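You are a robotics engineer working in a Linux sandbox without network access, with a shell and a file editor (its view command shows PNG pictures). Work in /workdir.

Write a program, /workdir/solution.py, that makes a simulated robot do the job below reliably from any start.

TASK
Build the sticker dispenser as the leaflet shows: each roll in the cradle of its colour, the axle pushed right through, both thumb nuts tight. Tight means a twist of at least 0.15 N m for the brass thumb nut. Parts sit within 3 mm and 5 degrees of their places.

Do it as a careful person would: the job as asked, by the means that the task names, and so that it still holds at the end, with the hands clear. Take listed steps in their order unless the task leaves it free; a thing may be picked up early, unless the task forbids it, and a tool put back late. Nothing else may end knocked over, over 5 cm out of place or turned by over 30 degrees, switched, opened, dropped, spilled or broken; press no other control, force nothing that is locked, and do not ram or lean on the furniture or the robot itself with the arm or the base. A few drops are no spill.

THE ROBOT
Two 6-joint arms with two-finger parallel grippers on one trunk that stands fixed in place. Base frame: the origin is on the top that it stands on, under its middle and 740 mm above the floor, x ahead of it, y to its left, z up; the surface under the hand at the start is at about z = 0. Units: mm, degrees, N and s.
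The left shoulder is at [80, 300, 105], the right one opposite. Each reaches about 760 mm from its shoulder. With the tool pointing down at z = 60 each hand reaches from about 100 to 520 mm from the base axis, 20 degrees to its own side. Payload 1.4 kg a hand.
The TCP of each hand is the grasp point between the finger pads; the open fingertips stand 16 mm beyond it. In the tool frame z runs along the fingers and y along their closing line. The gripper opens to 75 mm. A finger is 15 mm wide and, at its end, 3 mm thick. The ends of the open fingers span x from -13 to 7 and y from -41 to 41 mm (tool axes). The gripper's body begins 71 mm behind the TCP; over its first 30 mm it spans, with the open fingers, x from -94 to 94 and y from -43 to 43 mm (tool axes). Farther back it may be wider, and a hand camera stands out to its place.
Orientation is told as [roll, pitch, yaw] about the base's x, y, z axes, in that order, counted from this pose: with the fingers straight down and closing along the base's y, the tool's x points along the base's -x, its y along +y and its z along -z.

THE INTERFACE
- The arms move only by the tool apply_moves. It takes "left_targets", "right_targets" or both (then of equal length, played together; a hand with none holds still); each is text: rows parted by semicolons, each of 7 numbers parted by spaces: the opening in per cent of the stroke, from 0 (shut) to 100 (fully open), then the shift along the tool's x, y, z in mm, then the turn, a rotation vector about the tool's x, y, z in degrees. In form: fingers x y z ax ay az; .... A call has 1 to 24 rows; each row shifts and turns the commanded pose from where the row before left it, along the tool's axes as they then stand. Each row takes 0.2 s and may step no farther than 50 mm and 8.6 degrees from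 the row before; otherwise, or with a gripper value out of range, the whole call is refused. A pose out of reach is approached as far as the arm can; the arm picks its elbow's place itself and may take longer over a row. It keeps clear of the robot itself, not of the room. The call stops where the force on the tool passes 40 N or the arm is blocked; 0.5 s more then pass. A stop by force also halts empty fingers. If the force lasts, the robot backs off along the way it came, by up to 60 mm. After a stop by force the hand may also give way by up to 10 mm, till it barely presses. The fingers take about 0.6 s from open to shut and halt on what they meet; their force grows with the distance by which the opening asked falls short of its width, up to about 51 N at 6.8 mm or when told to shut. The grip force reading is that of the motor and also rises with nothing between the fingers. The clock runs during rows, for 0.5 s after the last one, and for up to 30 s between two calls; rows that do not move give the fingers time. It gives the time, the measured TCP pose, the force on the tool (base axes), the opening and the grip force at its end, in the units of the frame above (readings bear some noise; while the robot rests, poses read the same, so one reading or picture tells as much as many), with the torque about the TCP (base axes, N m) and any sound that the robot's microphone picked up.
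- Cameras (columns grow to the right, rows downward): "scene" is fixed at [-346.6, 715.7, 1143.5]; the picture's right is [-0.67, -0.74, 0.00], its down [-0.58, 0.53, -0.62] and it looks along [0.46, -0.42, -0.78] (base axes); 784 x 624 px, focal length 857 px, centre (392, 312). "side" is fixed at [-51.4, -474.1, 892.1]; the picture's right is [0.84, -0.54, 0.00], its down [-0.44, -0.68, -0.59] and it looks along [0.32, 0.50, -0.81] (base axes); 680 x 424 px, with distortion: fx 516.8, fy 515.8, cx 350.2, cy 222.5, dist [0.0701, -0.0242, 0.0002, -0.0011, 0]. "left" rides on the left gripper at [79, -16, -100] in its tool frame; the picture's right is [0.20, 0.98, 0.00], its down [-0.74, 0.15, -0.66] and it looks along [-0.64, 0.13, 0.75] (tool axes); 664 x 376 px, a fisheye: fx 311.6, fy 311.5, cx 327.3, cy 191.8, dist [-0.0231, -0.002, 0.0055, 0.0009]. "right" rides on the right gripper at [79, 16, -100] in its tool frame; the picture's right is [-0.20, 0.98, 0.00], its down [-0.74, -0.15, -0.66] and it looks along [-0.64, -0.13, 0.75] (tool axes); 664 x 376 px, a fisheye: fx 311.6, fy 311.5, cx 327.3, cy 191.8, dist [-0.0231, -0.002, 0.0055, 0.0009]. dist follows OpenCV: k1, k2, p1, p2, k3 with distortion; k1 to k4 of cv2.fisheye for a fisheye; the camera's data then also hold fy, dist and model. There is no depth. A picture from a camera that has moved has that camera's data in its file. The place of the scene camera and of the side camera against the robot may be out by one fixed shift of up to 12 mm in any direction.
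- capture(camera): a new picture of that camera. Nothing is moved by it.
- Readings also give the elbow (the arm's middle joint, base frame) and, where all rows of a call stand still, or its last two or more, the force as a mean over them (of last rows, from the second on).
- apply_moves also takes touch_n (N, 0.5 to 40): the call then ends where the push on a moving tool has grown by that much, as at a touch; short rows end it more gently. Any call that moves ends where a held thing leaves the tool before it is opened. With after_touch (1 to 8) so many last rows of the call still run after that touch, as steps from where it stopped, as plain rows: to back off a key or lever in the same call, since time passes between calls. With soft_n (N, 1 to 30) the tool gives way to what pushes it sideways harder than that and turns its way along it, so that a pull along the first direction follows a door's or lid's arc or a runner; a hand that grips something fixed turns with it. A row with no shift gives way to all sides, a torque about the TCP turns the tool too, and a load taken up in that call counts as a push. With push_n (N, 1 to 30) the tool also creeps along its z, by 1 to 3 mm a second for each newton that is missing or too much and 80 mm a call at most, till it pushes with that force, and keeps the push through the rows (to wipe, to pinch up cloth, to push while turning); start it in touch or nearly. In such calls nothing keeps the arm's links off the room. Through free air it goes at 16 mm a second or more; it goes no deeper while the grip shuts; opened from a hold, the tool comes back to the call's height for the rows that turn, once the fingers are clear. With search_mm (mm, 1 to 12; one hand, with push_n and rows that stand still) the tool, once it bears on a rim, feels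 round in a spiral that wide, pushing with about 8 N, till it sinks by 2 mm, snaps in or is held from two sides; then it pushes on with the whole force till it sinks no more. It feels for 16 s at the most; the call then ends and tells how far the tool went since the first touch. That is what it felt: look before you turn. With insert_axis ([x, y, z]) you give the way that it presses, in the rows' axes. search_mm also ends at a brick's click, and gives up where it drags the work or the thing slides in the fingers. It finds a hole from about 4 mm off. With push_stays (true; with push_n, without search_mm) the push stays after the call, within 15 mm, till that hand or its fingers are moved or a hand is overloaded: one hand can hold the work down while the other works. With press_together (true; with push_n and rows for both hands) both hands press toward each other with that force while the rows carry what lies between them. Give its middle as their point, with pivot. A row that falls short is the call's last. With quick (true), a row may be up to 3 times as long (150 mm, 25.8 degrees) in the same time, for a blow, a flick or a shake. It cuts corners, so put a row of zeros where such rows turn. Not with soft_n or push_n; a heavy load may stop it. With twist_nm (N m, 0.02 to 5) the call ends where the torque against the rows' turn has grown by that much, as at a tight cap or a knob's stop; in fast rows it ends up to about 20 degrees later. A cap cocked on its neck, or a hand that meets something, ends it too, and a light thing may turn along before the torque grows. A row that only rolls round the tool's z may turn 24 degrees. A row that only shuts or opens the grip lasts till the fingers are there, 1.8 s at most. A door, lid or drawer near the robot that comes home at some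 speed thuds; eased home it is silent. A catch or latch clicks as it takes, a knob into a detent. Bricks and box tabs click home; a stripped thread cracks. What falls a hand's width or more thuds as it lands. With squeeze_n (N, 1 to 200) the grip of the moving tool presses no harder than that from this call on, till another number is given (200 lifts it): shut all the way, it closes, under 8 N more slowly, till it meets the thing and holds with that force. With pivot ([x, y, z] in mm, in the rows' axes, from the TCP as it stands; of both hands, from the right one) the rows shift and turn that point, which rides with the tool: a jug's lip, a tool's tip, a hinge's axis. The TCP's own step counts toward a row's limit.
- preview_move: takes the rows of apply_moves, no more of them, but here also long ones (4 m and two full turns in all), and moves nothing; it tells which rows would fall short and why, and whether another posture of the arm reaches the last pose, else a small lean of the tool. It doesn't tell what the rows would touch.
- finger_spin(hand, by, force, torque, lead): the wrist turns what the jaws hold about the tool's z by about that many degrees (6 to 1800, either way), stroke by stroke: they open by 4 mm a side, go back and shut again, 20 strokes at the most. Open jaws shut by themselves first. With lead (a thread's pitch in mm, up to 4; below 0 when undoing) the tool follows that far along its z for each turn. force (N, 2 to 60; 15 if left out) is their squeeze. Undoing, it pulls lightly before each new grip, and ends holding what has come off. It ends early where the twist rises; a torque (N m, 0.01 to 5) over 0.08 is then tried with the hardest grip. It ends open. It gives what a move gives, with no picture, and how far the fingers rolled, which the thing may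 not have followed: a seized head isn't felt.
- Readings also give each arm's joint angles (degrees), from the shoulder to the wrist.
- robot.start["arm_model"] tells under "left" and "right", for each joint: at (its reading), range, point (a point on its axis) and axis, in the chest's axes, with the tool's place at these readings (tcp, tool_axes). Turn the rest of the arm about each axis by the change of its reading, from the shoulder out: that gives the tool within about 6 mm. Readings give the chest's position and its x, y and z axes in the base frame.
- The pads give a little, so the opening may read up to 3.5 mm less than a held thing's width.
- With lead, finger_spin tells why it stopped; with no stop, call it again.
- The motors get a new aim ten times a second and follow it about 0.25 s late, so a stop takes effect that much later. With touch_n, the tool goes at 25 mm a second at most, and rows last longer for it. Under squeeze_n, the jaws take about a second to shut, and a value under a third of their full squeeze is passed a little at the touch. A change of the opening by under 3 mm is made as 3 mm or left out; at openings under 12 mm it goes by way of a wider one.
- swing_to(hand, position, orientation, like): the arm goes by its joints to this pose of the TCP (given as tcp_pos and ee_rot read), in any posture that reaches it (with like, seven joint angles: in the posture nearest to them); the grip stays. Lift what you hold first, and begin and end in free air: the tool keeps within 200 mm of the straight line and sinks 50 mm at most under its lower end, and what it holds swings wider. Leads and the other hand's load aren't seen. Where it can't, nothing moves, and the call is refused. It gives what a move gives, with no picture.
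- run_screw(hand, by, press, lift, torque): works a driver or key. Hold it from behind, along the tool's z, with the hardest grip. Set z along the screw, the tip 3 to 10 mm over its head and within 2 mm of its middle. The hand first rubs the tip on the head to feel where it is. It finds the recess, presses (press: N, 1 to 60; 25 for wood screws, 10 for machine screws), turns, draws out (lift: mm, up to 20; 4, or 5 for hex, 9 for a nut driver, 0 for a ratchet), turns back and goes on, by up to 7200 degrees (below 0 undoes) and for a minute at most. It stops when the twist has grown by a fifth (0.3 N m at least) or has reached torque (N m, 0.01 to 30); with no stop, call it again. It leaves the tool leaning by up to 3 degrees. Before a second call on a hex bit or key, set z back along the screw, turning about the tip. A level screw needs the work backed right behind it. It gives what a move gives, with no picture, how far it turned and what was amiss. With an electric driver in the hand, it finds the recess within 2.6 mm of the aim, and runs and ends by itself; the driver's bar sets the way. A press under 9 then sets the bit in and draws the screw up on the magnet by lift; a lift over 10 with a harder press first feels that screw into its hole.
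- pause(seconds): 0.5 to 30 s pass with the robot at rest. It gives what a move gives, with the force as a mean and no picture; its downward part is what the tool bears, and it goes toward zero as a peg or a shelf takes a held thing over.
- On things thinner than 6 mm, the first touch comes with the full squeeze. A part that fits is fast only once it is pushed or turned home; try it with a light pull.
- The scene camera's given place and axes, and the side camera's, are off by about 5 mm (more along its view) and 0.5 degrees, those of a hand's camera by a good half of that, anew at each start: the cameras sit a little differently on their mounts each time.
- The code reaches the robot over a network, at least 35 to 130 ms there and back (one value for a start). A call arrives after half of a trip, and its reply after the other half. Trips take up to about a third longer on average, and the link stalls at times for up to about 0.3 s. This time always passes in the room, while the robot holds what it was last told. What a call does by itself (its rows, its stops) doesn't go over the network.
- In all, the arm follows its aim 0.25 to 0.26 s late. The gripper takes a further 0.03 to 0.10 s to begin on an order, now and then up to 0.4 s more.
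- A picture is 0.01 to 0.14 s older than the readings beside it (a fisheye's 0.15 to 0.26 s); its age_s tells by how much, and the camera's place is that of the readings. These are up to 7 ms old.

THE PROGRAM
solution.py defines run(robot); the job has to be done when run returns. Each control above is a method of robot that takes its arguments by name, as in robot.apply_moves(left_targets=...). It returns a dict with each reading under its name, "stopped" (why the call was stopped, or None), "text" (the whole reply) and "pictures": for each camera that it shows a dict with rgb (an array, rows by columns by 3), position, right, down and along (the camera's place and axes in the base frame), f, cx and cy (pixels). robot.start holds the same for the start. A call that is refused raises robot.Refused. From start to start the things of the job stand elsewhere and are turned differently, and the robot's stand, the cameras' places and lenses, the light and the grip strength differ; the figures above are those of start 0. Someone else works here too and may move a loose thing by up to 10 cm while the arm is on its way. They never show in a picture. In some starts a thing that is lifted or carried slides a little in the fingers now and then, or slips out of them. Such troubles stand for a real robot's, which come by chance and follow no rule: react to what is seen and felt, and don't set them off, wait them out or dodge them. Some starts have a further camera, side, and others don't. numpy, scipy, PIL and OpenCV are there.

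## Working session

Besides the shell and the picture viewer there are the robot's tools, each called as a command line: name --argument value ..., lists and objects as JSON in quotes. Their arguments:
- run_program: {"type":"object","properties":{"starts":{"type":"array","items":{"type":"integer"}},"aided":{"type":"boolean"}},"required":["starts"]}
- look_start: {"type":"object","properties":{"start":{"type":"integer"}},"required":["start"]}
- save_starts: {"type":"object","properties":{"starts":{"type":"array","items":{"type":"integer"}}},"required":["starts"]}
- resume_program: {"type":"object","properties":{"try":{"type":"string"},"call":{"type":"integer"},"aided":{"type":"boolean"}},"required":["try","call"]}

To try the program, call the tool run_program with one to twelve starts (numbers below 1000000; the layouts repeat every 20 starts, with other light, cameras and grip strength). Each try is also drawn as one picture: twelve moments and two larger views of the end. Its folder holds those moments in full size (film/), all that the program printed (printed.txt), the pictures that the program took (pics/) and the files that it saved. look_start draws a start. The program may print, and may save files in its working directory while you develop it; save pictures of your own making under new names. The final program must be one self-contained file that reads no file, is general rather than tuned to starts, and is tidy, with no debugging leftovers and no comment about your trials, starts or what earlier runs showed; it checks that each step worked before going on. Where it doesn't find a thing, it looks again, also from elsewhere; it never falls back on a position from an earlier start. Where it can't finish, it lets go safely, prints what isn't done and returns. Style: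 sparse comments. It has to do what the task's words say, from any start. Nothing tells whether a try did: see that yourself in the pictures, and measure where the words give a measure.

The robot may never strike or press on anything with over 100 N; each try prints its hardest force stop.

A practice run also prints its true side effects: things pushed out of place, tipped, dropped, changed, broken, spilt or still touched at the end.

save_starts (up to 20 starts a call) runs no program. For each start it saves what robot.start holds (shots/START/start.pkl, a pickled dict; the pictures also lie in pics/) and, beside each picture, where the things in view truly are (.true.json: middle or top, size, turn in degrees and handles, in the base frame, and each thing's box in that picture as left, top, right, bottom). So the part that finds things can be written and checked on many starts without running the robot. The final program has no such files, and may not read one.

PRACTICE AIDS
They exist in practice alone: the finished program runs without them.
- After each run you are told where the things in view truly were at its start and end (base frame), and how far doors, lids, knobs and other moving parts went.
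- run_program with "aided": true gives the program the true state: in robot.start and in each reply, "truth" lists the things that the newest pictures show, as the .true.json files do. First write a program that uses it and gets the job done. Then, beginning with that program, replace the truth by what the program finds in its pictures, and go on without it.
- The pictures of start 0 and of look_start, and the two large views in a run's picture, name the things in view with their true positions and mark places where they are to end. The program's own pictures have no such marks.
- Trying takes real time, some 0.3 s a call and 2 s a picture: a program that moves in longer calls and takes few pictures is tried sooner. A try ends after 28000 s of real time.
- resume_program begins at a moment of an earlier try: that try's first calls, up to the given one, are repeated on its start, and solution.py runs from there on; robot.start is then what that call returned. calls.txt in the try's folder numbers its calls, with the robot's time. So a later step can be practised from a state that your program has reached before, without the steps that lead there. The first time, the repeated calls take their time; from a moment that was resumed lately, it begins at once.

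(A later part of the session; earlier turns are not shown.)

```bash
cd /workdir && ls -la . src dev runs && cat mk.sh && wc -l src/*.py && cat src/a_geom.py src/b_vision.py
```

```text
.:
total 104
drwxr-xr-x  9 agent agent  4096 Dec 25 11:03 .
drwxr-xr-x 22 root  root   4096 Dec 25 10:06 ..
drwxr-xr-x  2 agent agent  4096 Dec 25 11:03 dev
-rwxr-xr-x  1 agent agent   263 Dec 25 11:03 mk.sh
drwxr-xr-x  2 agent agent  4096 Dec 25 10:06 pics
drwxr-xr-x 10 agent agent  4096 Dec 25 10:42 runs
drwxr-xr-x 22 agent agent  4096 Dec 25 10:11 shots
-rw-r--r--  1 agent agent 61445 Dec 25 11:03 solution.py
drwxr-xr-x  2 agent agent  4096 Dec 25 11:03 src
drwxr-xr-x  3 agent agent  4096 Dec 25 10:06 start0
drwxr-xr-x  2 agent agent  4096 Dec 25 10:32 v

dev:
total 148
drwxr-xr-x 2 agent agent  4096 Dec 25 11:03 .
drwxr-xr-x 9 agent agent  4096 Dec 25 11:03 ..
-rw-r--r-- 1 agent agent  1055 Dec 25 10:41 an_servo.py
-rw-r--r-- 1 agent agent  3410 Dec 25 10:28 ba.py
-rw-r--r-- 1 agent agent  2279 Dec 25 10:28 ba_fing.py
-rw-r--r-- 1 agent agent  5358 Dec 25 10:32 ba_kit.py
-rw-r--r-- 1 agent agent  1638 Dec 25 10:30 ba_kit2.py
-rw-r--r-- 1 agent agent  1367 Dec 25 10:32 ba_kit3.py
-rw-r--r-- 1 agent agent  2639 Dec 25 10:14 base0.py
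-rw-r--r-- 1 agent agent  1044 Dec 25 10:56 cols.py
-rw-r--r-- 1 agent agent   843 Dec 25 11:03 dry.py
-rw-r--r-- 1 agent agent  2285 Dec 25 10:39 exp_servo.py
-rw-r--r-- 1 agent agent  2976 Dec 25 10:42 exp_servo2.py
-rw-r--r-- 1 agent agent  7021 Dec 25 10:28 fing.pkl
-rw-r--r-- 1 agent agent 21266 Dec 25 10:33 fk1.pkl
-rw-r--r-- 1 agent agent   608 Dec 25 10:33 fkerr.py
-rw-r--r-- 1 agent agent  2246 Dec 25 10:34 fkerr2.py
-rw-r--r-- 1 agent agent  1316 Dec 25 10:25 fric.py
-rw-r--r-- 1 agent agent   430 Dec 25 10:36 fric2.py
-rw-r--r-- 1 agent agent   705 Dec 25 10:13 kin0.py
-rw-r--r-- 1 agent agent  7124 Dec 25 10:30 kit1.pkl
-rw-r--r-- 1 agent agent 10852 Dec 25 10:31 kit2.pkl
-rw-r--r-- 1 agent agent 10842 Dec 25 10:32 kit3.pkl
-rw-r--r-- 1 agent agent  2059 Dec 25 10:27 lib.py
-rw-r--r-- 1 agent agent   774 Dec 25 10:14 reach.py

runs:
total 40
drwxr-xr-x 10 agent agent 4096 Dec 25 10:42 .
drwxr-xr-x  9 agent agent 4096 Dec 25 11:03 ..
drwxr-xr-x  3 agent agent 4096 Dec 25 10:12 002_start1
drwxr-xr-x  4 agent agent 4096 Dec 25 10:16 003_start1
drwxr-xr-x  4 agent agent 4096 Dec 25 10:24 004_start1
drwxr-xr-x  4 agent agent 4096 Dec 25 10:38 005_start1
drwxr-xr-x  4 agent agent 4096 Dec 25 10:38 005_start2
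drwxr-xr-x  4 agent agent 4096 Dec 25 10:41 006_start1
drwxr-xr-x  4 agent agent 4096 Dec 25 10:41 006_start2
drwxr-xr-x  4 agent agent 4096 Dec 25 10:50 007_start2

src:
total 92
drwxr-xr-x 2 agent agent  4096 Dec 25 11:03 .
drwxr-xr-x 9 agent agent  4096 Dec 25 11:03 ..
-rw-r--r-- 1 agent agent  2087 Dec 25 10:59 a_geom.py
-rw-r--r-- 1 agent agent 13681 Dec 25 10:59 b_vision.py
-rw-r--r-- 1 agent agent  2104 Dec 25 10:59 c_kin.py
-rw-r--r-- 1 agent agent  4704 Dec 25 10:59 d_models.py
-rw-r--r-- 1 agent agent  3808 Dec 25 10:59 e_belief.py
-rw-r--r-- 1 agent agent  6655 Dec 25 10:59 f_arm.py
-rw-r--r-- 1 agent agent  2918 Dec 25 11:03 g_parts.py
-rw-r--r-- 1 agent agent 13563 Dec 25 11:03 h_scene.py
-rw-r--r-- 1 agent agent  4127 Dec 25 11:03 i_plan.py
-rw-r--r-- 1 agent agent  4117 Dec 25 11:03 k_job.py
-rw-r--r-- 1 agent agent  3681 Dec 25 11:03 z_dev.py
#!/bin/bash
cd /workdir
if [ "$1" = final ]; then cat src/[a-y]_*.py > solution.py; else cat src/[a-z]_*.py > solution.py; fi
python -m pyflakes solution.py 2>/dev/null | head; python -c "import ast;ast.parse(open('solution.py').read())"; wc -l solution.py; date
   87 src/a_geom.py
  264 src/b_vision.py
   45 src/c_kin.py
   96 src/d_models.py
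   82 src/e_belief.py
  151 src/f_arm.py
   72 src/g_parts.py
  267 src/h_scene.py
   83 src/i_plan.py
  102 src/k_job.py
   70 src/z_dev.py
 1319 total
import copy
import itertools

import cv2
import numpy as np
from scipy.spatial import ConvexHull
from scipy.spatial.transform import Rotation

X, Y, Z = np.eye(3)


# ---------------------------------------------------------------- geometry

def turn(vector):
    return Rotation.from_rotvec(np.radians(vector)).as_matrix()


def turn_of(R):
    return np.degrees(Rotation.from_matrix(R).as_rotvec())


def pose(p=(0, 0, 0), R=np.eye(3)):
    T = np.eye(4)
    T[:3, :3], T[:3, 3] = R, p
    return T


def inv(T):
    return pose(-T[:3, :3].T @ T[:3, 3], T[:3, :3].T)


def act(T, points):
    return np.asarray(points, float) @ T[:3, :3].T + T[:3, 3]


def shifted(T, by):
    return pose(by) @ T


def nudge(step):
    return pose(step[:3], turn(step[3:]))


def gap(A, B):
    """Shift and turn that lead from pose A to pose B, in the outer frame."""
    return np.r_[B[:3, 3] - A[:3, 3], turn_of(B[:3, :3] @ A[:3, :3].T)]


def moved(T, step):
    return pose(T[:3, 3] + step[:3], turn(step[3:]) @ T[:3, :3])


def norm(v):
    return np.linalg.norm(v, axis=-1)


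def unit(v):
    return v / (norm(v)[..., None] + 1e-12)


def angle(a, b):
    return np.degrees(np.arccos(np.clip(unit(np.asarray(a)) @ unit(np.asarray(b)), -1, 1)))


def poses_of(points, rotations):
    points, rotations = np.asarray(points, float), np.asarray(rotations, float)
    T = np.tile(np.eye(4), np.broadcast_shapes(points.shape[:-1], rotations.shape[:-2]) + (1, 1))
    T[..., :3, :3], T[..., :3, 3] = rotations, points
    return T


def box(xs, ys, zs):
    return np.array(list(itertools.product(xs, ys, zs)), float)


def prism(outline_xz, ys):
    return np.array([(x, y, z) for y in ys for x, z in outline_xz], float)


def ring(centre, axis, radius, n=32):
    a = np.arange(n) * 2 * np.pi / n
    u = unit(np.cross(axis, Z if abs(axis[2]) < 0.9 else X))
    return np.asarray(centre) + radius * (np.outer(np.cos(a), u) + np.outer(np.sin(a), np.cross(axis, u)))


def lathe(centre, axis, profile, n=32):
    return np.vstack([ring(np.asarray(centre) + h * axis, axis, r, n) for h, r in profile])


# ---------------------------------------------------------------- seeing

DARK, VIVID, PLAIN, LIGHT = range(4)
TINTS = {'purple': (277, 16, 0.28), 'yellow': (47, 6, 0.55), 'green': (126, 18, 0.3), 'blue': (219, 10, 0.45),
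         'red': (2, 7, 0.55), 'orange': (25, 5.5, 0.62), 'brass': (41, 6, 0.66)}


class Shape:
    """Convex solids and hole rims in one frame, with sample points along their edges."""

    def __init__(self):
        self.solids = []
        self.faces = []
        self.corners = np.zeros((0, 3))
        self.rows = []

    def solid(self, corners, look=None, spacing=2.5, creases=False, hides=True):
        hull = ConvexHull(corners)
        normals = hull.equations[:, :3]
        if hides:
            planes = hull.equations[np.unique(hull.equations.round(4), axis=0, return_index=True)[1]]
            middle = (corners.min(0) + corners.max(0)) / 2
            self.solids.append((planes, middle, norm(corners - middle).max()))
            self.faces.append(corners[hull.simplices])
        for face, others in enumerate(hull.neighbors if look is not None else ()):
            for k, other in enumerate(others):
                bend = normals[face] @ normals[other]
                if other > face and bend < 0.9995:
                    i, j = np.delete(hull.simplices[face], k)
                    self._edge(corners, i, j, normals[face], normals[other], look, spacing, creases and bend < 0.8)
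        self.corners = np.vstack([self.corners, corners])
        return self

    def rim(self, corners, facing, look):
        for i in range(len(corners)):
            inward = 0.02 * unit(corners.mean(0) - corners[i])
            self._edge(corners, i, (i + 1) % len(corners), facing + inward, inward - facing, look, 99, None)
        self.corners = np.vstack([self.corners, corners])
        return self

    def _edge(self, corners, i, j, n1, n2, look, spacing, crease):
        count = max(1, round(norm(corners[i] - corners[j]) / spacing))
        first = len(self.corners)
        for t in (np.arange(count) + 0.5) / count:
            self.rows.append((first + i, first + j, t, look, 2 if crease is None else crease, *n1, *n2))

    def done(self):
        rows = np.array(self.rows, float).reshape(-1, 11)
        a, b = self.corners[rows[:, 0].astype(int)], self.corners[rows[:, 1].astype(int)]
        self.points, self.tangents = a + rows[:, 2:3] * (b - a), unit(b - a)
        self.look, self.mode = rows[:, 3].astype(int), rows[:, 4].astype(int)
        self.n1, self.n2 = rows[:, 5:8], rows[:, 8:]
        return self

    def skin(self, *spacings):
        """Points spread over the solids' surfaces."""
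        found = []
        for faces, spacing in zip(self.faces, itertools.cycle(spacings)):
            points = [faces.reshape(-1, 3)]
            for a, b, c in faces:
                n = int(max(norm(a - b), norm(b - c), norm(c - a)) / spacing * 1.5) + 1
                u, v = np.nonzero(np.add.outer(np.arange(n + 1), np.arange(n + 1)) <= n)
                points.append(a + np.outer(u / n, b - a) + np.outer(v / n, c - a))
            points = np.vstack(points)
            found.append(points[np.unique(np.floor(points / spacing), axis=0, return_index=True)[1]])
        return np.vstack(found)

    def hides(self, eye, points, margin=0.0):
        """Which points cannot be seen from the eye, with every solid grown by the margin."""
        rays = points - eye
        lengths = norm(rays)
        hidden = np.zeros(len(points), bool)
        for planes, middle, radius in self.solids if len(points) else ():
            along = np.clip(rays @ (middle - eye) / lengths ** 2, 0, 1)
            near = np.flatnonzero(~hidden & (norm(eye + along[:, None] * rays - middle) < radius + 2 * abs(margin)))
            if len(near):
                slope = rays[near] @ planes[:, :3].T + 1e-9
                t = -(planes[:, :3] @ eye + planes[:, 3] - margin) / slope
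                enter = np.where(slope < 0, t, 0).max(1)
                hidden[near] = enter < np.minimum(np.where(slope > 0, t, 1).min(1), 1)
        return hidden


class View:
    """A picture with its lens, its camera's pose T and the solids that stand in its way."""

    def __init__(self, picture):
        self.lens = {k: v for k, v in picture.items() if k != 'rgb'}
        axes = np.array([picture['right'], picture['down'], picture['along']], float).T
        self.T = pose(picture['position'], Rotation.from_matrix(axes).as_matrix())
        self.rgb = cv2.GaussianBlur(picture['rgb'].astype(np.float32), (0, 0), 0.7)
        self.focal = np.array([picture['f'], picture.get('fy', picture['f'])])
        self.middle = np.array([picture['cx'], picture['cy']]) - 0.5
        self.fisheye = picture.get('model') == 'fisheye'
        self.blockers = []
        self.balance = np.ones(3)
        self.tints = {}

    def tint(self, colour):
        """How much each pixel looks like the colour, from 0 to 1."""
        if colour not in self.tints:
            hue, sat, value = cv2.split(cv2.cvtColor((self.rgb * self.balance).astype(np.float32), cv2.COLOR_RGB2HSV))
            middle, spread, least = TINTS[colour]
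            off = abs((hue - middle + 180) % 360 - 180)
            self.tints[colour] = (np.clip(2 - off / spread, 0, 1) * np.clip((sat - least) / 0.12, 0, 1)
                                  * np.clip((value - 15) / 15, 0, 1)).astype(np.float32)
        return self.tints[colour]

    def _bent(self, theta):
        return theta * np.polyval([*self.lens['dist'][::-1], 1], theta ** 2)

    def pixels(self, points):
        p = act(inv(self.T), points)
        if self.fisheye:
            r = np.hypot(p[..., :1], p[..., 1:2]) + 1e-9
            xy = p[..., :2] / r * self._bent(np.minimum(np.arctan2(r, p[..., 2:]), 1.5))
        else:
            xy = np.clip(p[..., :2] / np.maximum(p[..., 2:], 1), -1.2, 1.2)
            if 'dist' in self.lens:
                r2 = (xy ** 2).sum(-1, keepdims=True)
                xy = xy * (1 + self.lens['dist'][0] * r2 + self.lens['dist'][1] * r2 ** 2)
        return xy * self.focal + self.middle

    def rays(self, pixels):
        xy = (np.asarray(pixels, float) - self.middle) / self.focal
        r = norm(xy)[..., None] + 1e-9
        theta = r if self.fisheye else np.arctan(r)
        for _ in range(4 if self.fisheye else 0):
            theta = theta + r - self._bent(theta)
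        return np.concatenate([xy / r * np.sin(theta), np.cos(theta)], -1) @ self.T[:3, :3].T

    def on_level(self, pixels, z):
        rays = self.rays(pixels)
        return self.T[:3, 3] + rays * (z - self.T[2, 3]) / np.minimum(rays[..., 2:], -1e-3)

    def inside(self, pixels, border=3):
        ok = ((pixels >= border) & (pixels <= np.array(self.rgb.shape[1::-1]) - 1 - border)).all(-1)
        return ok & (norm(pixels - self.middle) < 325 - border) if self.fisheye else ok

    def shows(self, points, skip=None):
        ok = self.inside(self.pixels(points))
        for shape, T, margin in self.blockers:
            if shape is not skip:
                back = inv(T)
                ok[ok] = ~shape.hides(act(back, self.T[:3, 3]), act(back, points[ok]), margin)
        return ok

    def colours(self, pixels, image=None):
        flat = pixels.reshape(-1, 2).astype(np.float32)
        padded = np.vstack([flat, np.zeros((-len(flat) % 512 or 512, 2), np.float32)]).reshape(-1, 512, 2)
        image = self.rgb if image is None else image
        found = cv2.remap(image, padded, None, cv2.INTER_LINEAR, borderMode=cv2.BORDER_REPLICATE)
        return found.reshape(padded.size // 2, -1)[:len(flat)].reshape(pixels.shape[:-1] + image.shape[2:])

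    def outline(self, shape, T):
        """Indices of the shape's edge points that should show, and their kind of contrast."""
        eye = act(inv(T), self.T[:3, 3])
        sight = unit(eye - shape.points)
        f1, f2 = (sight * shape.n1).sum(1), (sight * shape.n2).sum(1)
        contour = np.where(shape.mode == 2, f1 > 0.2, f1 * f2 < 0)
        index = np.flatnonzero(contour | ((shape.mode == 1) & (f1 > 0.1) & (f2 > 0.1)))
        index = index[self.shows(act(T, shape.points[index]), shape)]
        index = index[~shape.hides(eye, shape.points[index] + 0.3 * sight[index], -0.15)]
        return index, np.where(contour[index], shape.look[index], PLAIN)

    def edge_frames(self, shape, T, index):
        """Pixels of edge points and the picture's directions that point outward there."""
        points, tangents = act(T, shape.points[index]), shape.tangents[index] @ T[:3, :3].T
        across = unit(np.cross(tangents, points - self.T[:3, 3]))
        across *= np.sign((across * ((shape.n1 + shape.n2)[index] @ T[:3, :3].T)).sum(1) + 1e-9)[:, None]
        uv = self.pixels(points)
        normals = unit(self.pixels(points + 0.2 * tangents) - uv) @ [[0, 1], [-1, 0]]
        return uv, normals * np.sign(((self.pixels(points + 0.2 * across) - uv) * normals).sum(1) + 1e-12)[:, None]

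    def contrast(self, uv, normals, look, reach):
        """How much like the expected edge the picture is, at whole pixels across each edge point."""
        across = np.arange(-reach - 1, reach + 2)[None, :, None, None] * normals[:, None, None]
        along = np.array([-1.5, 0, 1.5])[None, None, :, None] * (normals @ [[0, 1], [-1, 0]])[:, None, None]
        rgb = self.colours(uv[:, None, None] + across + along).mean(2)
        rise = rgb[:, 2:] - rgb[:, :-2]
        vivid = np.ptp(rgb, axis=2)
        kinds = [rise.mean(2), vivid[:, :-2] - vivid[:, 2:], norm(rise) / 1.7, -rise.mean(2)]
        return np.maximum(np.choose(look[:, None], kinds), 0)

    def matches(self, shape, T, index, look, reach):
        """For each edge point the picture's nearest fitting edge: pixel, direction and weight."""
        uv, normals = self.edge_frames(shape, T, index)
        c = self.contrast(uv, normals, look, reach + 1)
        before, here, after = c[:, :-2], c[:, 1:-1], c[:, 2:]
        offsets = np.arange(-reach, reach + 1)
        merit = np.sqrt(here) * ((here >= before) & (here > after)) * np.exp(-(offsets / reach) ** 2)
        k = merit.argmax(1)
        before, here, after, merit = (a[np.arange(len(k)), k] for a in (before, here, after, merit))
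        offset = offsets[k] + (after - before) / (2 * np.maximum(2 * here - before - after, 1e-3))
        weight = (merit > 0) * np.clip((here - 3) / 15, 0, 1)
        return uv + np.clip(offset, -reach - 1, reach + 1)[:, None] * normals, normals, weight


class Fit:
    def __init__(self, T, share, count, spread):
        self.T, self.share, self.count, self.spread = T, share, count, spread


def align(views, shape, T, sigma, frame=None, reaches=(6, 4, 2, 2), start=None):
    """The pose near T at which the shape's edges lie on those of the views.

    sigma holds the expected errors (mm, degrees) along and about the axes of the frame.
    """
    frame = T if frame is None else frame
    local = inv(frame) @ T
    sigma = np.asarray(sigma, float)
    prior = np.linalg.inv(sigma) if sigma.ndim == 2 else np.diag(sigma ** -2)
    x = np.zeros(6) if start is None else gap(np.eye(4), inv(frame) @ start @ inv(local))
    for reach in reaches:
        now = frame @ nudge(x) @ local
        found = []
        for view in views:
            index, look = view.outline(shape, now)
            found.append((view, shape.points[index], *view.matches(shape, now, index, look, reach)))

        def misses(x):
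            now = frame @ nudge(x) @ local
            return np.concatenate([((v.pixels(act(now, p)) - uv) * n).sum(1) for v, p, uv, n, _ in found])

        weight = np.concatenate([f[4] for f in found])
        miss = misses(x)
        J = np.array([(misses(x + 0.01 * e) - miss) / 0.01 for e in np.eye(6)]).T
        for scale in (0.6, 0.4, 0.3, 0.3):
            w = weight / (1 + (miss / (scale * reach)) ** 2) ** 2 / 2
            H = J.T @ (J * w[:, None]) + prior
            step = -np.linalg.solve(H, J.T @ (w * miss) + prior @ x)
            x, miss = x + step, miss + J @ step
    hits = (weight * (abs(miss) < 1)).sum()
    return Fit(frame @ nudge(x) @ local, hits / max(len(miss), 1), hits, np.linalg.inv(H))


def search(views, shape, poses, blur=1.5, most=250):
    """Rates poses that lie near the first one by the edges that the views show under them."""
    total, count = np.zeros(len(poses)), 0
    stack = np.array(poses)
    for view in views:
        index, look = view.outline(shape, poses[0])
        keep = np.linspace(0, len(index) - 1, min(most, len(index))).astype(int)
        index, look = index[keep], look[keep]
        normals = view.edge_frames(shape, poses[0], index)[1]
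        soft = cv2.GaussianBlur(view.rgb, (0, 0), blur)
        soft = np.dstack([soft.mean(2), np.ptp(soft, axis=2)])
        slopes = np.dstack([*np.gradient(soft, axis=(1, 0))]).astype(np.float32) * 2.5 * blur
        uv = view.pixels(np.einsum('kij,nj->kni', stack[:, :3, :3], shape.points[index]) + stack[:, None, :3, 3])
        g = view.colours(uv, slopes)
        light, vivid = (g[..., :2] * normals[:, :1] + g[..., 2:] * normals[:, 1:]).transpose(2, 0, 1)
        c = np.maximum(np.choose(look[None], [light, -vivid, np.hypot(light, vivid) / 2, -light]), 0)
        total += (c / (c + 20) * view.inside(uv)).sum(1)
        count += len(index)
    return total / max(count, 1)


def around(T, frame, spans, steps):
    """T and a grid of poses about it, along and about the axes of the frame."""
    axes = [np.arange(-(s // d), s // d + 1) * d if s else [0] for s, d in zip(spans, steps)]
    grid = np.array([(0,) * 6, *itertools.product(*axes)], float)
    return frame @ poses_of(grid[:, :3], turn(grid[:, 3:])) @ inv(frame) @ T
```

```bash
cd /workdir && cat src/c_kin.py src/d_models.py src/e_belief.py src/f_arm.py
```

```text
# ---------------------------------------------------------------- the arms' kinematics

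DOWN = np.diag([-1.0, 1.0, -1.0])
FOOT = {'left': np.array([60.0, 300.0, 105.0]), 'right': np.array([60.0, -300.0, 105.0])}
LINKS = np.array([(0, 0, 0), (20, 0, 0), (0, 0, 264), (-60, 0, 245), (0, 0, 74), (0, 0, 0)], float)
AXES = np.array([Z, Y, Y, Y, -X, -Z])
TIP = np.array([44.0, 0.0, 166.3])
LOWEST = np.array([-148, -88, 20, -88, -88, -118])
HIGHEST = np.array([148, 118, 175, 88, 88, 118])


def attitude(roll, pitch, yaw):
    return Rotation.from_euler('xyz', [roll, pitch, yaw], degrees=True).as_matrix() @ DOWN


def chain(side, q):
    """The frames of the six joints and of the tool."""
    frames, T = [], pose(FOOT[side])
    for link, R in zip(LINKS, turn(AXES * np.asarray(q)[:, None])):
        T = T @ pose(link, R)
        frames.append(T)
    return np.array(frames + [T @ pose(TIP)])


def joints(side, T):
    """Joint angles for one or many tool poses."""
    R = T[..., :3, :3]
    w = T[..., :3, 3] - R @ TIP - FOOT[side]
    swing = np.arctan2(w[..., 1], w[..., 0])
    c, s = np.cos(swing)[..., None], np.sin(swing)[..., None]
    out, across, up = c * R[..., 0, :] + s * R[..., 1, :], c * R[..., 1, :] - s * R[..., 0, :], R[..., 2, :]
    pitch = np.arctan2(out[..., 2], -up[..., 2])
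    r, h = np.hypot(w[..., 0], w[..., 1]) - LINKS[1, 0] - LINKS[4, 2] * np.sin(pitch), w[..., 2] + LINKS[4, 2] * np.cos(pitch)
    upper, fore, span = norm(LINKS[2]), norm(LINKS[3]), np.hypot(r, h)
    shoulder = np.arctan2(r, h) - np.arccos(np.clip((upper ** 2 + span ** 2 - fore ** 2) / (2 * upper * span), -1, 1))
    elbow = np.arctan2(r - upper * np.sin(shoulder), h - upper * np.cos(shoulder)) - shoulder - np.arctan2(*LINKS[3, ::2])
    hinge = -np.cos(pitch)[..., None] * out - np.sin(pitch)[..., None] * up
    return np.degrees(np.stack([swing, shoulder, elbow, np.pi - pitch - shoulder - elbow,
                                np.arcsin(np.clip(across[..., 2], -1, 1)), np.arctan2(hinge[..., 1], hinge[..., 0])], -1))


def spare(q):
    return np.minimum(q - LOWEST, HIGHEST - q).min(-1)


# ---------------------------------------------------------------- shapes
# Places are in the kit's frame: origin under the middle of the cradles, y along the axle, z up from the table.

BOARD_TOP, SLOT_FLOOR, WEDGE_TOP, AXLE_LEVEL, SHOULDER_TOP, STUD_TOP = 12.0, 22.0, 37.0, 57.5, 37.8, 51.8
BOARD_X, BOARD_Y = (-139.5, 178.5), (-439.5, 439.5)
SLOTS = 33.0 * np.arange(-3, 4)
CRADLES = dict(zip(('orange', 'red', 'blue', 'green', 'yellow', 'purple'), 33.0 * (np.arange(6) - 2.5)))
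STUDS = np.array([(-62.0, -114.0), (-62.0, 114.0)])
RACK = [np.array([60.0, 176.0 + 39 * k, 36.0]) for k in range(7)]
CHOCKS = list(itertools.product((-15.0, 95.0), (-215.0, -300.0, -385.0)))


def mirrored(outline, middle=0.0):
    return [[(middle + s * x, z) for x, z in outline] for s in (1, -1)]


def build_kit():
    kit = Shape()
    kit.solid(box(BOARD_X, BOARD_Y, (BOARD_TOP - 0.3, BOARD_TOP)), PLAIN, 6, hides=False)
    kit.solid(box((-75.6, 49.5), (-129.6, 129.6), (BOARD_TOP, 21.6)), DARK, 2)
    kit.solid(box((-46, 46), (-113, 113), (19, 29.6)))
    for y in CRADLES.values():
        for outline in mirrored([(9.8, 29.85), (25.9, 30.1), (25.9, 36.9), (19.4, 36.8)]):
            kit.solid(prism(outline, (y - 11, y + 11)), VIVID, 2)
    for x, y in STUDS:
        kit.solid(lathe((x, y, 0), Z, [(21.6, 7), (SHOULDER_TOP, 7)], 24), PLAIN, 1.5, True)
        kit.solid(lathe((x, y, 0), Z, [(SHOULDER_TOP - 1, 3), (49.6, 3), (STUD_TOP, 2)], 16), PLAIN, 1)
    for x, y in CHOCKS:
        for outline in mirrored([(10, 12), (25.5, 12), (25.5, 19.3), (19.4, 18.5)], x):
            kit.solid(prism(outline, (y - 10.8, y + 10.8)), VIVID, 3)
    for x in (35, 85):
        kit.solid(box((x - 4.8, x + 4.8), (162, 424), (BOARD_TOP, 22)), VIVID, 3)
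    for y in (-60, 80):
        for outline in mirrored([(0, 12), (16, 12), (16, 29.2), (5.3, 29.2), (0, 22)], 130):
            kit.solid(prism(outline, (y - 4.85, y + 4.85)), VIVID, 2)
    for y in (220, 370):
        kit.solid(box((-99.6, -60.4), (y - 4.5, y + 4.5), (BOARD_TOP, 24.2)), VIVID, 2)
    return kit.done()


def build_surroundings():
    """The table and the board, both a little low so that fingers may skim them, the leaflet and the tray."""
    room = Shape().solid(box((-900, 900), (-1200, 1200), (-50, -3))).solid(box(BOARD_X, BOARD_Y, (-3, BOARD_TOP - 3)))
    room.solid(prism([(183, 0), (235, 290), (330, 290), (330, 0)], (-225, 225)))
    return room.solid(box((-185, 200), (-680, -463), (0, 62))).done()


def build_plate():
    outline = sum(mirrored([(38, -24), (40, -20.6), (40, -8.3), (16, 24)]), [])
    plate = Shape().solid(prism(outline, (-1.5, 1.5)), PLAIN, 2, True)
    for s in (1, -1):
        plate.rim(ring((0, 1.5 * s, 11.5), Y, 4.9, 16), s * Y, PLAIN)
    return plate.done()


def build_roll():
    roll = Shape().solid(lathe((0, 0, 0), Y, [(-11, 27.5), (11, 27.5)], 48), PLAIN, 3, True)
    for s in (1, -1):
        roll.rim(ring((0, 11 * s, 0), Y, 12.5, 20), s * Y, PLAIN)
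    return roll.done()


def build_axle():
    axle = Shape().solid(lathe((0, 0, 0), Y, [(-103, 3.85), (116.5, 3.85), (123, 1.6)], 16), PLAIN, 2)
    return axle.solid(lathe((0, 0, 0), Y, [(-122.3, 9.8), (-101.6, 9.8)], 32), VIVID, 1.5).done()


def build_bar():
    bar = Shape().solid(box((-10, 10), (-126, 126), (-2.3, 2.3)), PLAIN, 2.5, True)
    for y, s in itertools.product((-114, 114), (1, -1)):
        bar.rim(ring((0, y, 2.3 * s), Z, 3.55, 20), s * Z, PLAIN)
    return bar.done()


def build_nut():
    nut = Shape().solid(lathe((0, 0, 0), Z, [(-6, 11), (6, 11)], 40), VIVID, 1.5)
    for s in (1, -1):
        nut.rim(ring((0, 0, 6 * s), Z, 3, 12), s * Z, LIGHT)
    return nut.done()


def build_finger(way, near):
    """A finger whose pad lies in y = 0; the one on the camera's side has a thicker root."""
    tip = [(6.2, 0, 15.3), (-4.6, 0, 15.3), (6.2, 2.9, 15.3), (-4.6, 2, 15.3), (-18.5, 0.3, 1.4)]
    middle = [(6, 0.6, -10.4), (-27.5, 0.6, -10.4), (6, 7.5, -10.4), (-27.5, 5, -10.4)]
    root = [(8.9, 3.8, -56), (-69, 3.8, -56), (8.9, 26.2, -62) if near else (8.9, 21.6, -53.4), (-69, 15, -56)]
    finger = Shape().solid(np.array(tip + middle) * [1, way, 1], DARK, 1).solid(np.array(middle + root) * [1, way, 1], DARK, 1.5)
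    return finger.solid(box((-60, 10), (2 * way, 24 * way), (-75, -60 if near else -55))).done()


KIT, ROOM = build_kit(), build_surroundings()
PALM = Shape().solid(box((-94, 10), (-46, 46), (-101, -68))).solid(lathe((-44, 0, 0), Z, [(-190, 36), (-101, 36)], 10)).done()
CAMERA_BODY = Shape().solid(prism([(0, -101), (0, -125), (80, -135), (104, -108), (88, -86), (55, -90)], (-40, 40))).done()
PLATE, ROLL, AXLE, BAR, NUT = build_plate(), build_roll(), build_axle(), build_bar(), build_nut()


# ---------------------------------------------------------------- where the hands truly are

class Belief:
    """A Kalman filter that turns joint readings into true tool poses in the kit's frame.

    Its state is the kit's shift and turn and, for each arm, joint offsets, sag under load,
    the seat of the foot, the seat of the tool and the play left in each joint.
    """
    OFFSET, SAG, SEAT, TOOL, PLAY = slice(0, 6), slice(6, 10), slice(10, 16), slice(16, 22), slice(22, 28)
    SPREAD = np.array([1.5, 1.5, 2, 2.5, 2.5, 2.5, 0.1, 0.2, 0.4, 0.4, 5, 5, 3, 0.6, 0.6, 0.3,
                       1.2, 1.2, 1.5, 0.25, 0.25, 0.1, 0.17, 0.07, 0.07, 0.1, 0.14, 0.1])
    PICTURE_NOISE = np.diag(np.array([0.2, 0.2, 0.3, 0.06, 0.06, 0.06]) ** 2)

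    def __init__(self):
        self.kit = pose((305, 55, 0))
        self.index = {'left': 3 + np.arange(28), 'right': 31 + np.arange(28)}
        self.x = np.zeros(59)
        self.P = np.diag(np.r_[25, 25, 3, self.SPREAD, self.SPREAD] ** 2)

    @staticmethod
    def loads(q):
        """Rough gravity torques on the four middle joints (N m)."""
        a = np.radians(q)
        upper, fore, hand = a[..., 1], a[..., 1] + a[..., 2] - 0.24, a[..., 1:4].sum(-1)
        x, y = 0.5 * np.cos(a[..., 5]), -0.5 * np.sin(a[..., 5])
        y, z = y * np.cos(a[..., 4]) + 0.55 * np.sin(a[..., 4]), 1 + 0.55 * np.cos(a[..., 4]) - y * np.sin(a[..., 4])
        wrist = x * np.cos(hand) + z * np.sin(hand)
        elbow = wrist + 4.7 * (np.sin(fore) - 1)
        return np.stack([elbow + 7.8 * np.sin(upper), elbow, wrist, y * np.cos(hand)], -1)

    def base(self, x=None):
        """The robot's base frame, seen from the kit."""
        x = self.x if x is None else x
        return inv(self.kit @ pose((x[0], x[1], 0), turn(Z * x[2])))

    def _errors(self, side, q, x):
        own = x[self.index[side]]
        bend = np.zeros(np.shape(q)) + own[self.OFFSET] + own[self.PLAY]
        bend[..., 1:5] += own[self.SAG] * self.loads(q)
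        return self.base(x) @ pose(FOOT[side]) @ nudge(own[self.SEAT]) @ pose(-FOOT[side]), bend, nudge(own[self.TOOL])

    def frames(self, side, q, x=None):
        stand, bend, tool = self._errors(side, q, self.x if x is None else x)
        frames = stand @ chain(side, q + bend)
        frames[-1] = frames[-1] @ tool
        return frames

    def readings(self, side, T):
        """The joint readings at which the tool truly stands at T, and the degrees to spare."""
        stand, _, tool = self._errors(side, np.zeros(6), self.x)
        true = joints(side, inv(stand) @ T @ inv(tool))
        q = true - self._errors(side, true, self.x)[1]
        return q, spare(q)

    def drift(self, side, travel):
        play = self.index[side][self.PLAY]
        kept = np.exp(-travel / np.array([0.5, 4, 4, 4, 3, 3]))
        self.x[play] *= kept
        self.P[play] *= kept[:, None]
        self.P[:, play] *= kept
        self.P[play, play] += self.SPREAD[self.PLAY] ** 2 * (1 - kept ** 2)

    def doubt(self, side, q):
        """How the tool's pose, in its own axes, hangs on the state, and its covariance."""
        back = inv(self.frames(side, q)[-1])
        C = np.zeros((6, len(self.x)))
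        for k in (0, 1, 2, *self.index[side]):
            x = self.x.copy()
            x[k] += 0.01
            C[:, k] = gap(np.eye(4), back @ self.frames(side, q, x)[-1]) / 0.01
        return C, C @ self.P @ C.T + self.PICTURE_NOISE

    def learn(self, side, q, T, spread):
        C, before = self.doubt(side, q)
        gain = self.P @ C.T @ np.linalg.inv(before)
        start = self.x
        for _ in range(2):
            error = gap(np.eye(4), inv(self.frames(side, q)[-1]) @ T)
            self.x = start + gain @ (error + C @ (self.x - start))
        self.P = self.P - gain @ (before - spread) @ gain.T


# ---------------------------------------------------------------- one arm

class Trouble(Exception):
    """A step did not work; the caller may look again and retry."""


class Dropped(Trouble):
    pass


class Arm:
    STROKE = 75.5
    SHAKE = np.array([1, 1, -1, 1, -1, 1])

    def __init__(self, robot, side, belief):
        self.robot, self.side, self.belief = robot, side, belief
        s = 1 if side == 'left' else -1
        axes = np.array([(0.2029 * s, 0.9792, 0), (-0.7385, 0.153 * s, -0.6566), (-0.643, 0.1333 * s, 0.7542)]).T
        self.mount = pose((78.6, -16.3 * s, -100), Rotation.from_matrix(axes).as_matrix())
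        self.fingers = [(build_finger(way, way != s), way) for way in (1, -1)]
        self.finger_skins = [(finger.skin(3.5, 10, 16), way) for finger, way in self.fingers]
        self.palm_skin = np.vstack([PALM.skin(16), CAMERA_BODY.skin(14)])
        self.lag = np.array([0.22, 0.6, 0.55, 0.38, 0.3, 0.38])
        self.droop = np.zeros(6)
        self.heading = np.zeros(6)
        self.q = None
        self.note(robot.start)
        self.lens = {**robot.start['pictures'][side], 'rgb': np.zeros_like(robot.start['pictures'][side]['rgb'])}
        self.command, self.adrift, self.opening = self.reading, True, self.width
        self.part = self.hold = None
        self.balance = np.ones(3)

    def note(self, reply):
        self.reply = reply
        self.reading = pose(reply[self.side + '_tcp_pos'], attitude(*reply[self.side + '_ee_rot']))
        self.width = reply[self.side + '_width']
        q = joints(self.side, self.reading)
        if self.q is not None:
            self.belief.drift(self.side, abs(q - self.q))
        self.q = q

    @property
    def T(self):
        return self.belief.frames(self.side, self.q)[-1]

    def aim(self, T):
        return self.belief.readings(self.side, T)[0]

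    def solids(self, T, width):
        return [(finger, T @ pose((0, way * width / 2, 0))) for finger, way in self.fingers] + [(PALM, T)]

    def skin(self, width):
        """Points on the hand, and the extra berth that each needs."""
        points = np.vstack([skin + (0, way * width / 2, 0) for skin, way in self.finger_skins] + [self.palm_skin])
        return points, np.clip(-(points[:, 2] + 25) / 12, 0, 5)

    def _send(self, poses, **options):
        for first in range(0, len(poses), 24):
            rows = []
            for T in poses[first:first + 24]:
                step = gap(np.eye(4), inv(self.command) @ T).round(4)
                self.command = self.command @ nudge(step)
                rows.append(' '.join(f'{v:.4f}' for v in (min(100, 100 * self.opening / self.STROKE), *step)))
            try:
                self.note(self.robot.apply_moves(**{self.side + '_targets': ';'.join(rows)}, **options))
                halt = self.reply['stopped'] or ('out of reach' if 'out of reach' in self.reply['text'] else None)
            except self.robot.Refused as refusal:
                halt = str(refusal)
            if halt:
                self.command, self.adrift, self.heading = self.reading, True, np.zeros(6)
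            if self.part and not self.holding():
                raise Dropped(f'the {self.part.name} slipped out')
            if halt:
                raise Trouble(f'the {self.side} arm halted: {halt}')

    def holding(self):
        return self.width > self.part.grip_width - max(1.2, min(6, self.part.grip_width / 3))

    def _drive(self, qs, **options):
        poses, last = [], self.command
        for q in qs:
            T = chain(self.side, q - self.droop)[-1]
            step = gap(last, T)
            n = int(max(norm(step[:3]) / 49, norm(step[3:]) / 8.5)) + 1
            poses += [moved(last, step * (k + 1) / n) for k in range(n)]
            last = T
        self._send(poses, **options)

    def follow(self, qs, rest=0):
        """Goes through the joint readings, leading each joint by what its friction holds back."""
        led, last = [], self.q
        for q in qs:
            self.heading = np.clip(self.heading + (q - last) / 0.35, -1, 1)
            led.append(q + self.lag * self.heading)
            last = q
        far = abs(qs[-1] - qs[max(0, len(qs) - 4)]) > 2
        self._drive(led + led[-1:] * rest)
        short = np.clip((qs[-1] - self.q) * self.heading, -0.5, 0.5)
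        self.lag = np.clip(self.lag + 0.15 * short * far, 0.1, 1.1)

    def line(self, T, pace=6.0, rest=0):
        """A straight move at so many millimetres a row."""
        start = self.T
        step = gap(start, T)
        shares = eased(max(norm(step[:3]) / pace, norm(step[3:]) / 4))
        self.follow([self.aim(moved(start, step * share)) for share in shares], rest)

    def shake(self, T, size=1.0, rows=12):
        """Swings the command about T less and less, which leaves each joint in the middle of its friction."""
        q = self.aim(T)
        sizes = np.r_[np.linspace(2.3 * size, 0.4, rows - 1) * (-1.0) ** np.arange(rows - 1), 0]
        self._drive([q + s * self.SHAKE * (self.lag + 0.05) for s in sizes])
        self.belief.drift(self.side, np.array([0.5, 0, 0, 0, 0, 0]))
        self.heading = np.zeros(6)
        return q - self.q

    def settle(self, T, within=0.8, at=(0, 0, 0), tries=3):
        """Brings the tool's point `at` to where it is at T, in free air."""
        def miss():
            return max(norm(act(T, at) - act(self.T, at)), norm(gap(self.T, T)[3:]) * 1.5)

        if miss() > 3:
            self.line(T)
        for _ in range(tries):
            if miss() > within:
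                self.droop = np.clip(self.droop - 0.7 * self.shake(T), -1.5, 1.5)

    def sync(self):
        """After a halt the commanded pose is unknown; a swing to where the tool stands sets it."""
        if self.adrift:
            rot = Rotation.from_matrix(self.reading[:3, :3] @ DOWN).as_euler('xyz', degrees=True)
            command = self.reading
            try:
                self.note(self.robot.swing_to(hand=self.side, position=command[:3, 3].tolist(), orientation=rot.tolist(),
                                              like=self.reply[self.side + '_joint angles']))
            except self.robot.Refused:
                return
            self.command, self.adrift = command, False

    def set_opening(self, width, **options):
        self.opening = min(width, self.STROKE)
        self._send([self.command] * 2, **options)


def eased(rows):
    """Shares of the way after each row, for a move that speeds up and slows down."""
    n = int(np.ceil(rows + 1.2))
    speeds = np.minimum(np.minimum(np.arange(n) + 0.8, n - np.arange(n) - 0.4), 2)
    return np.cumsum(speeds) / speeds.sum()
```

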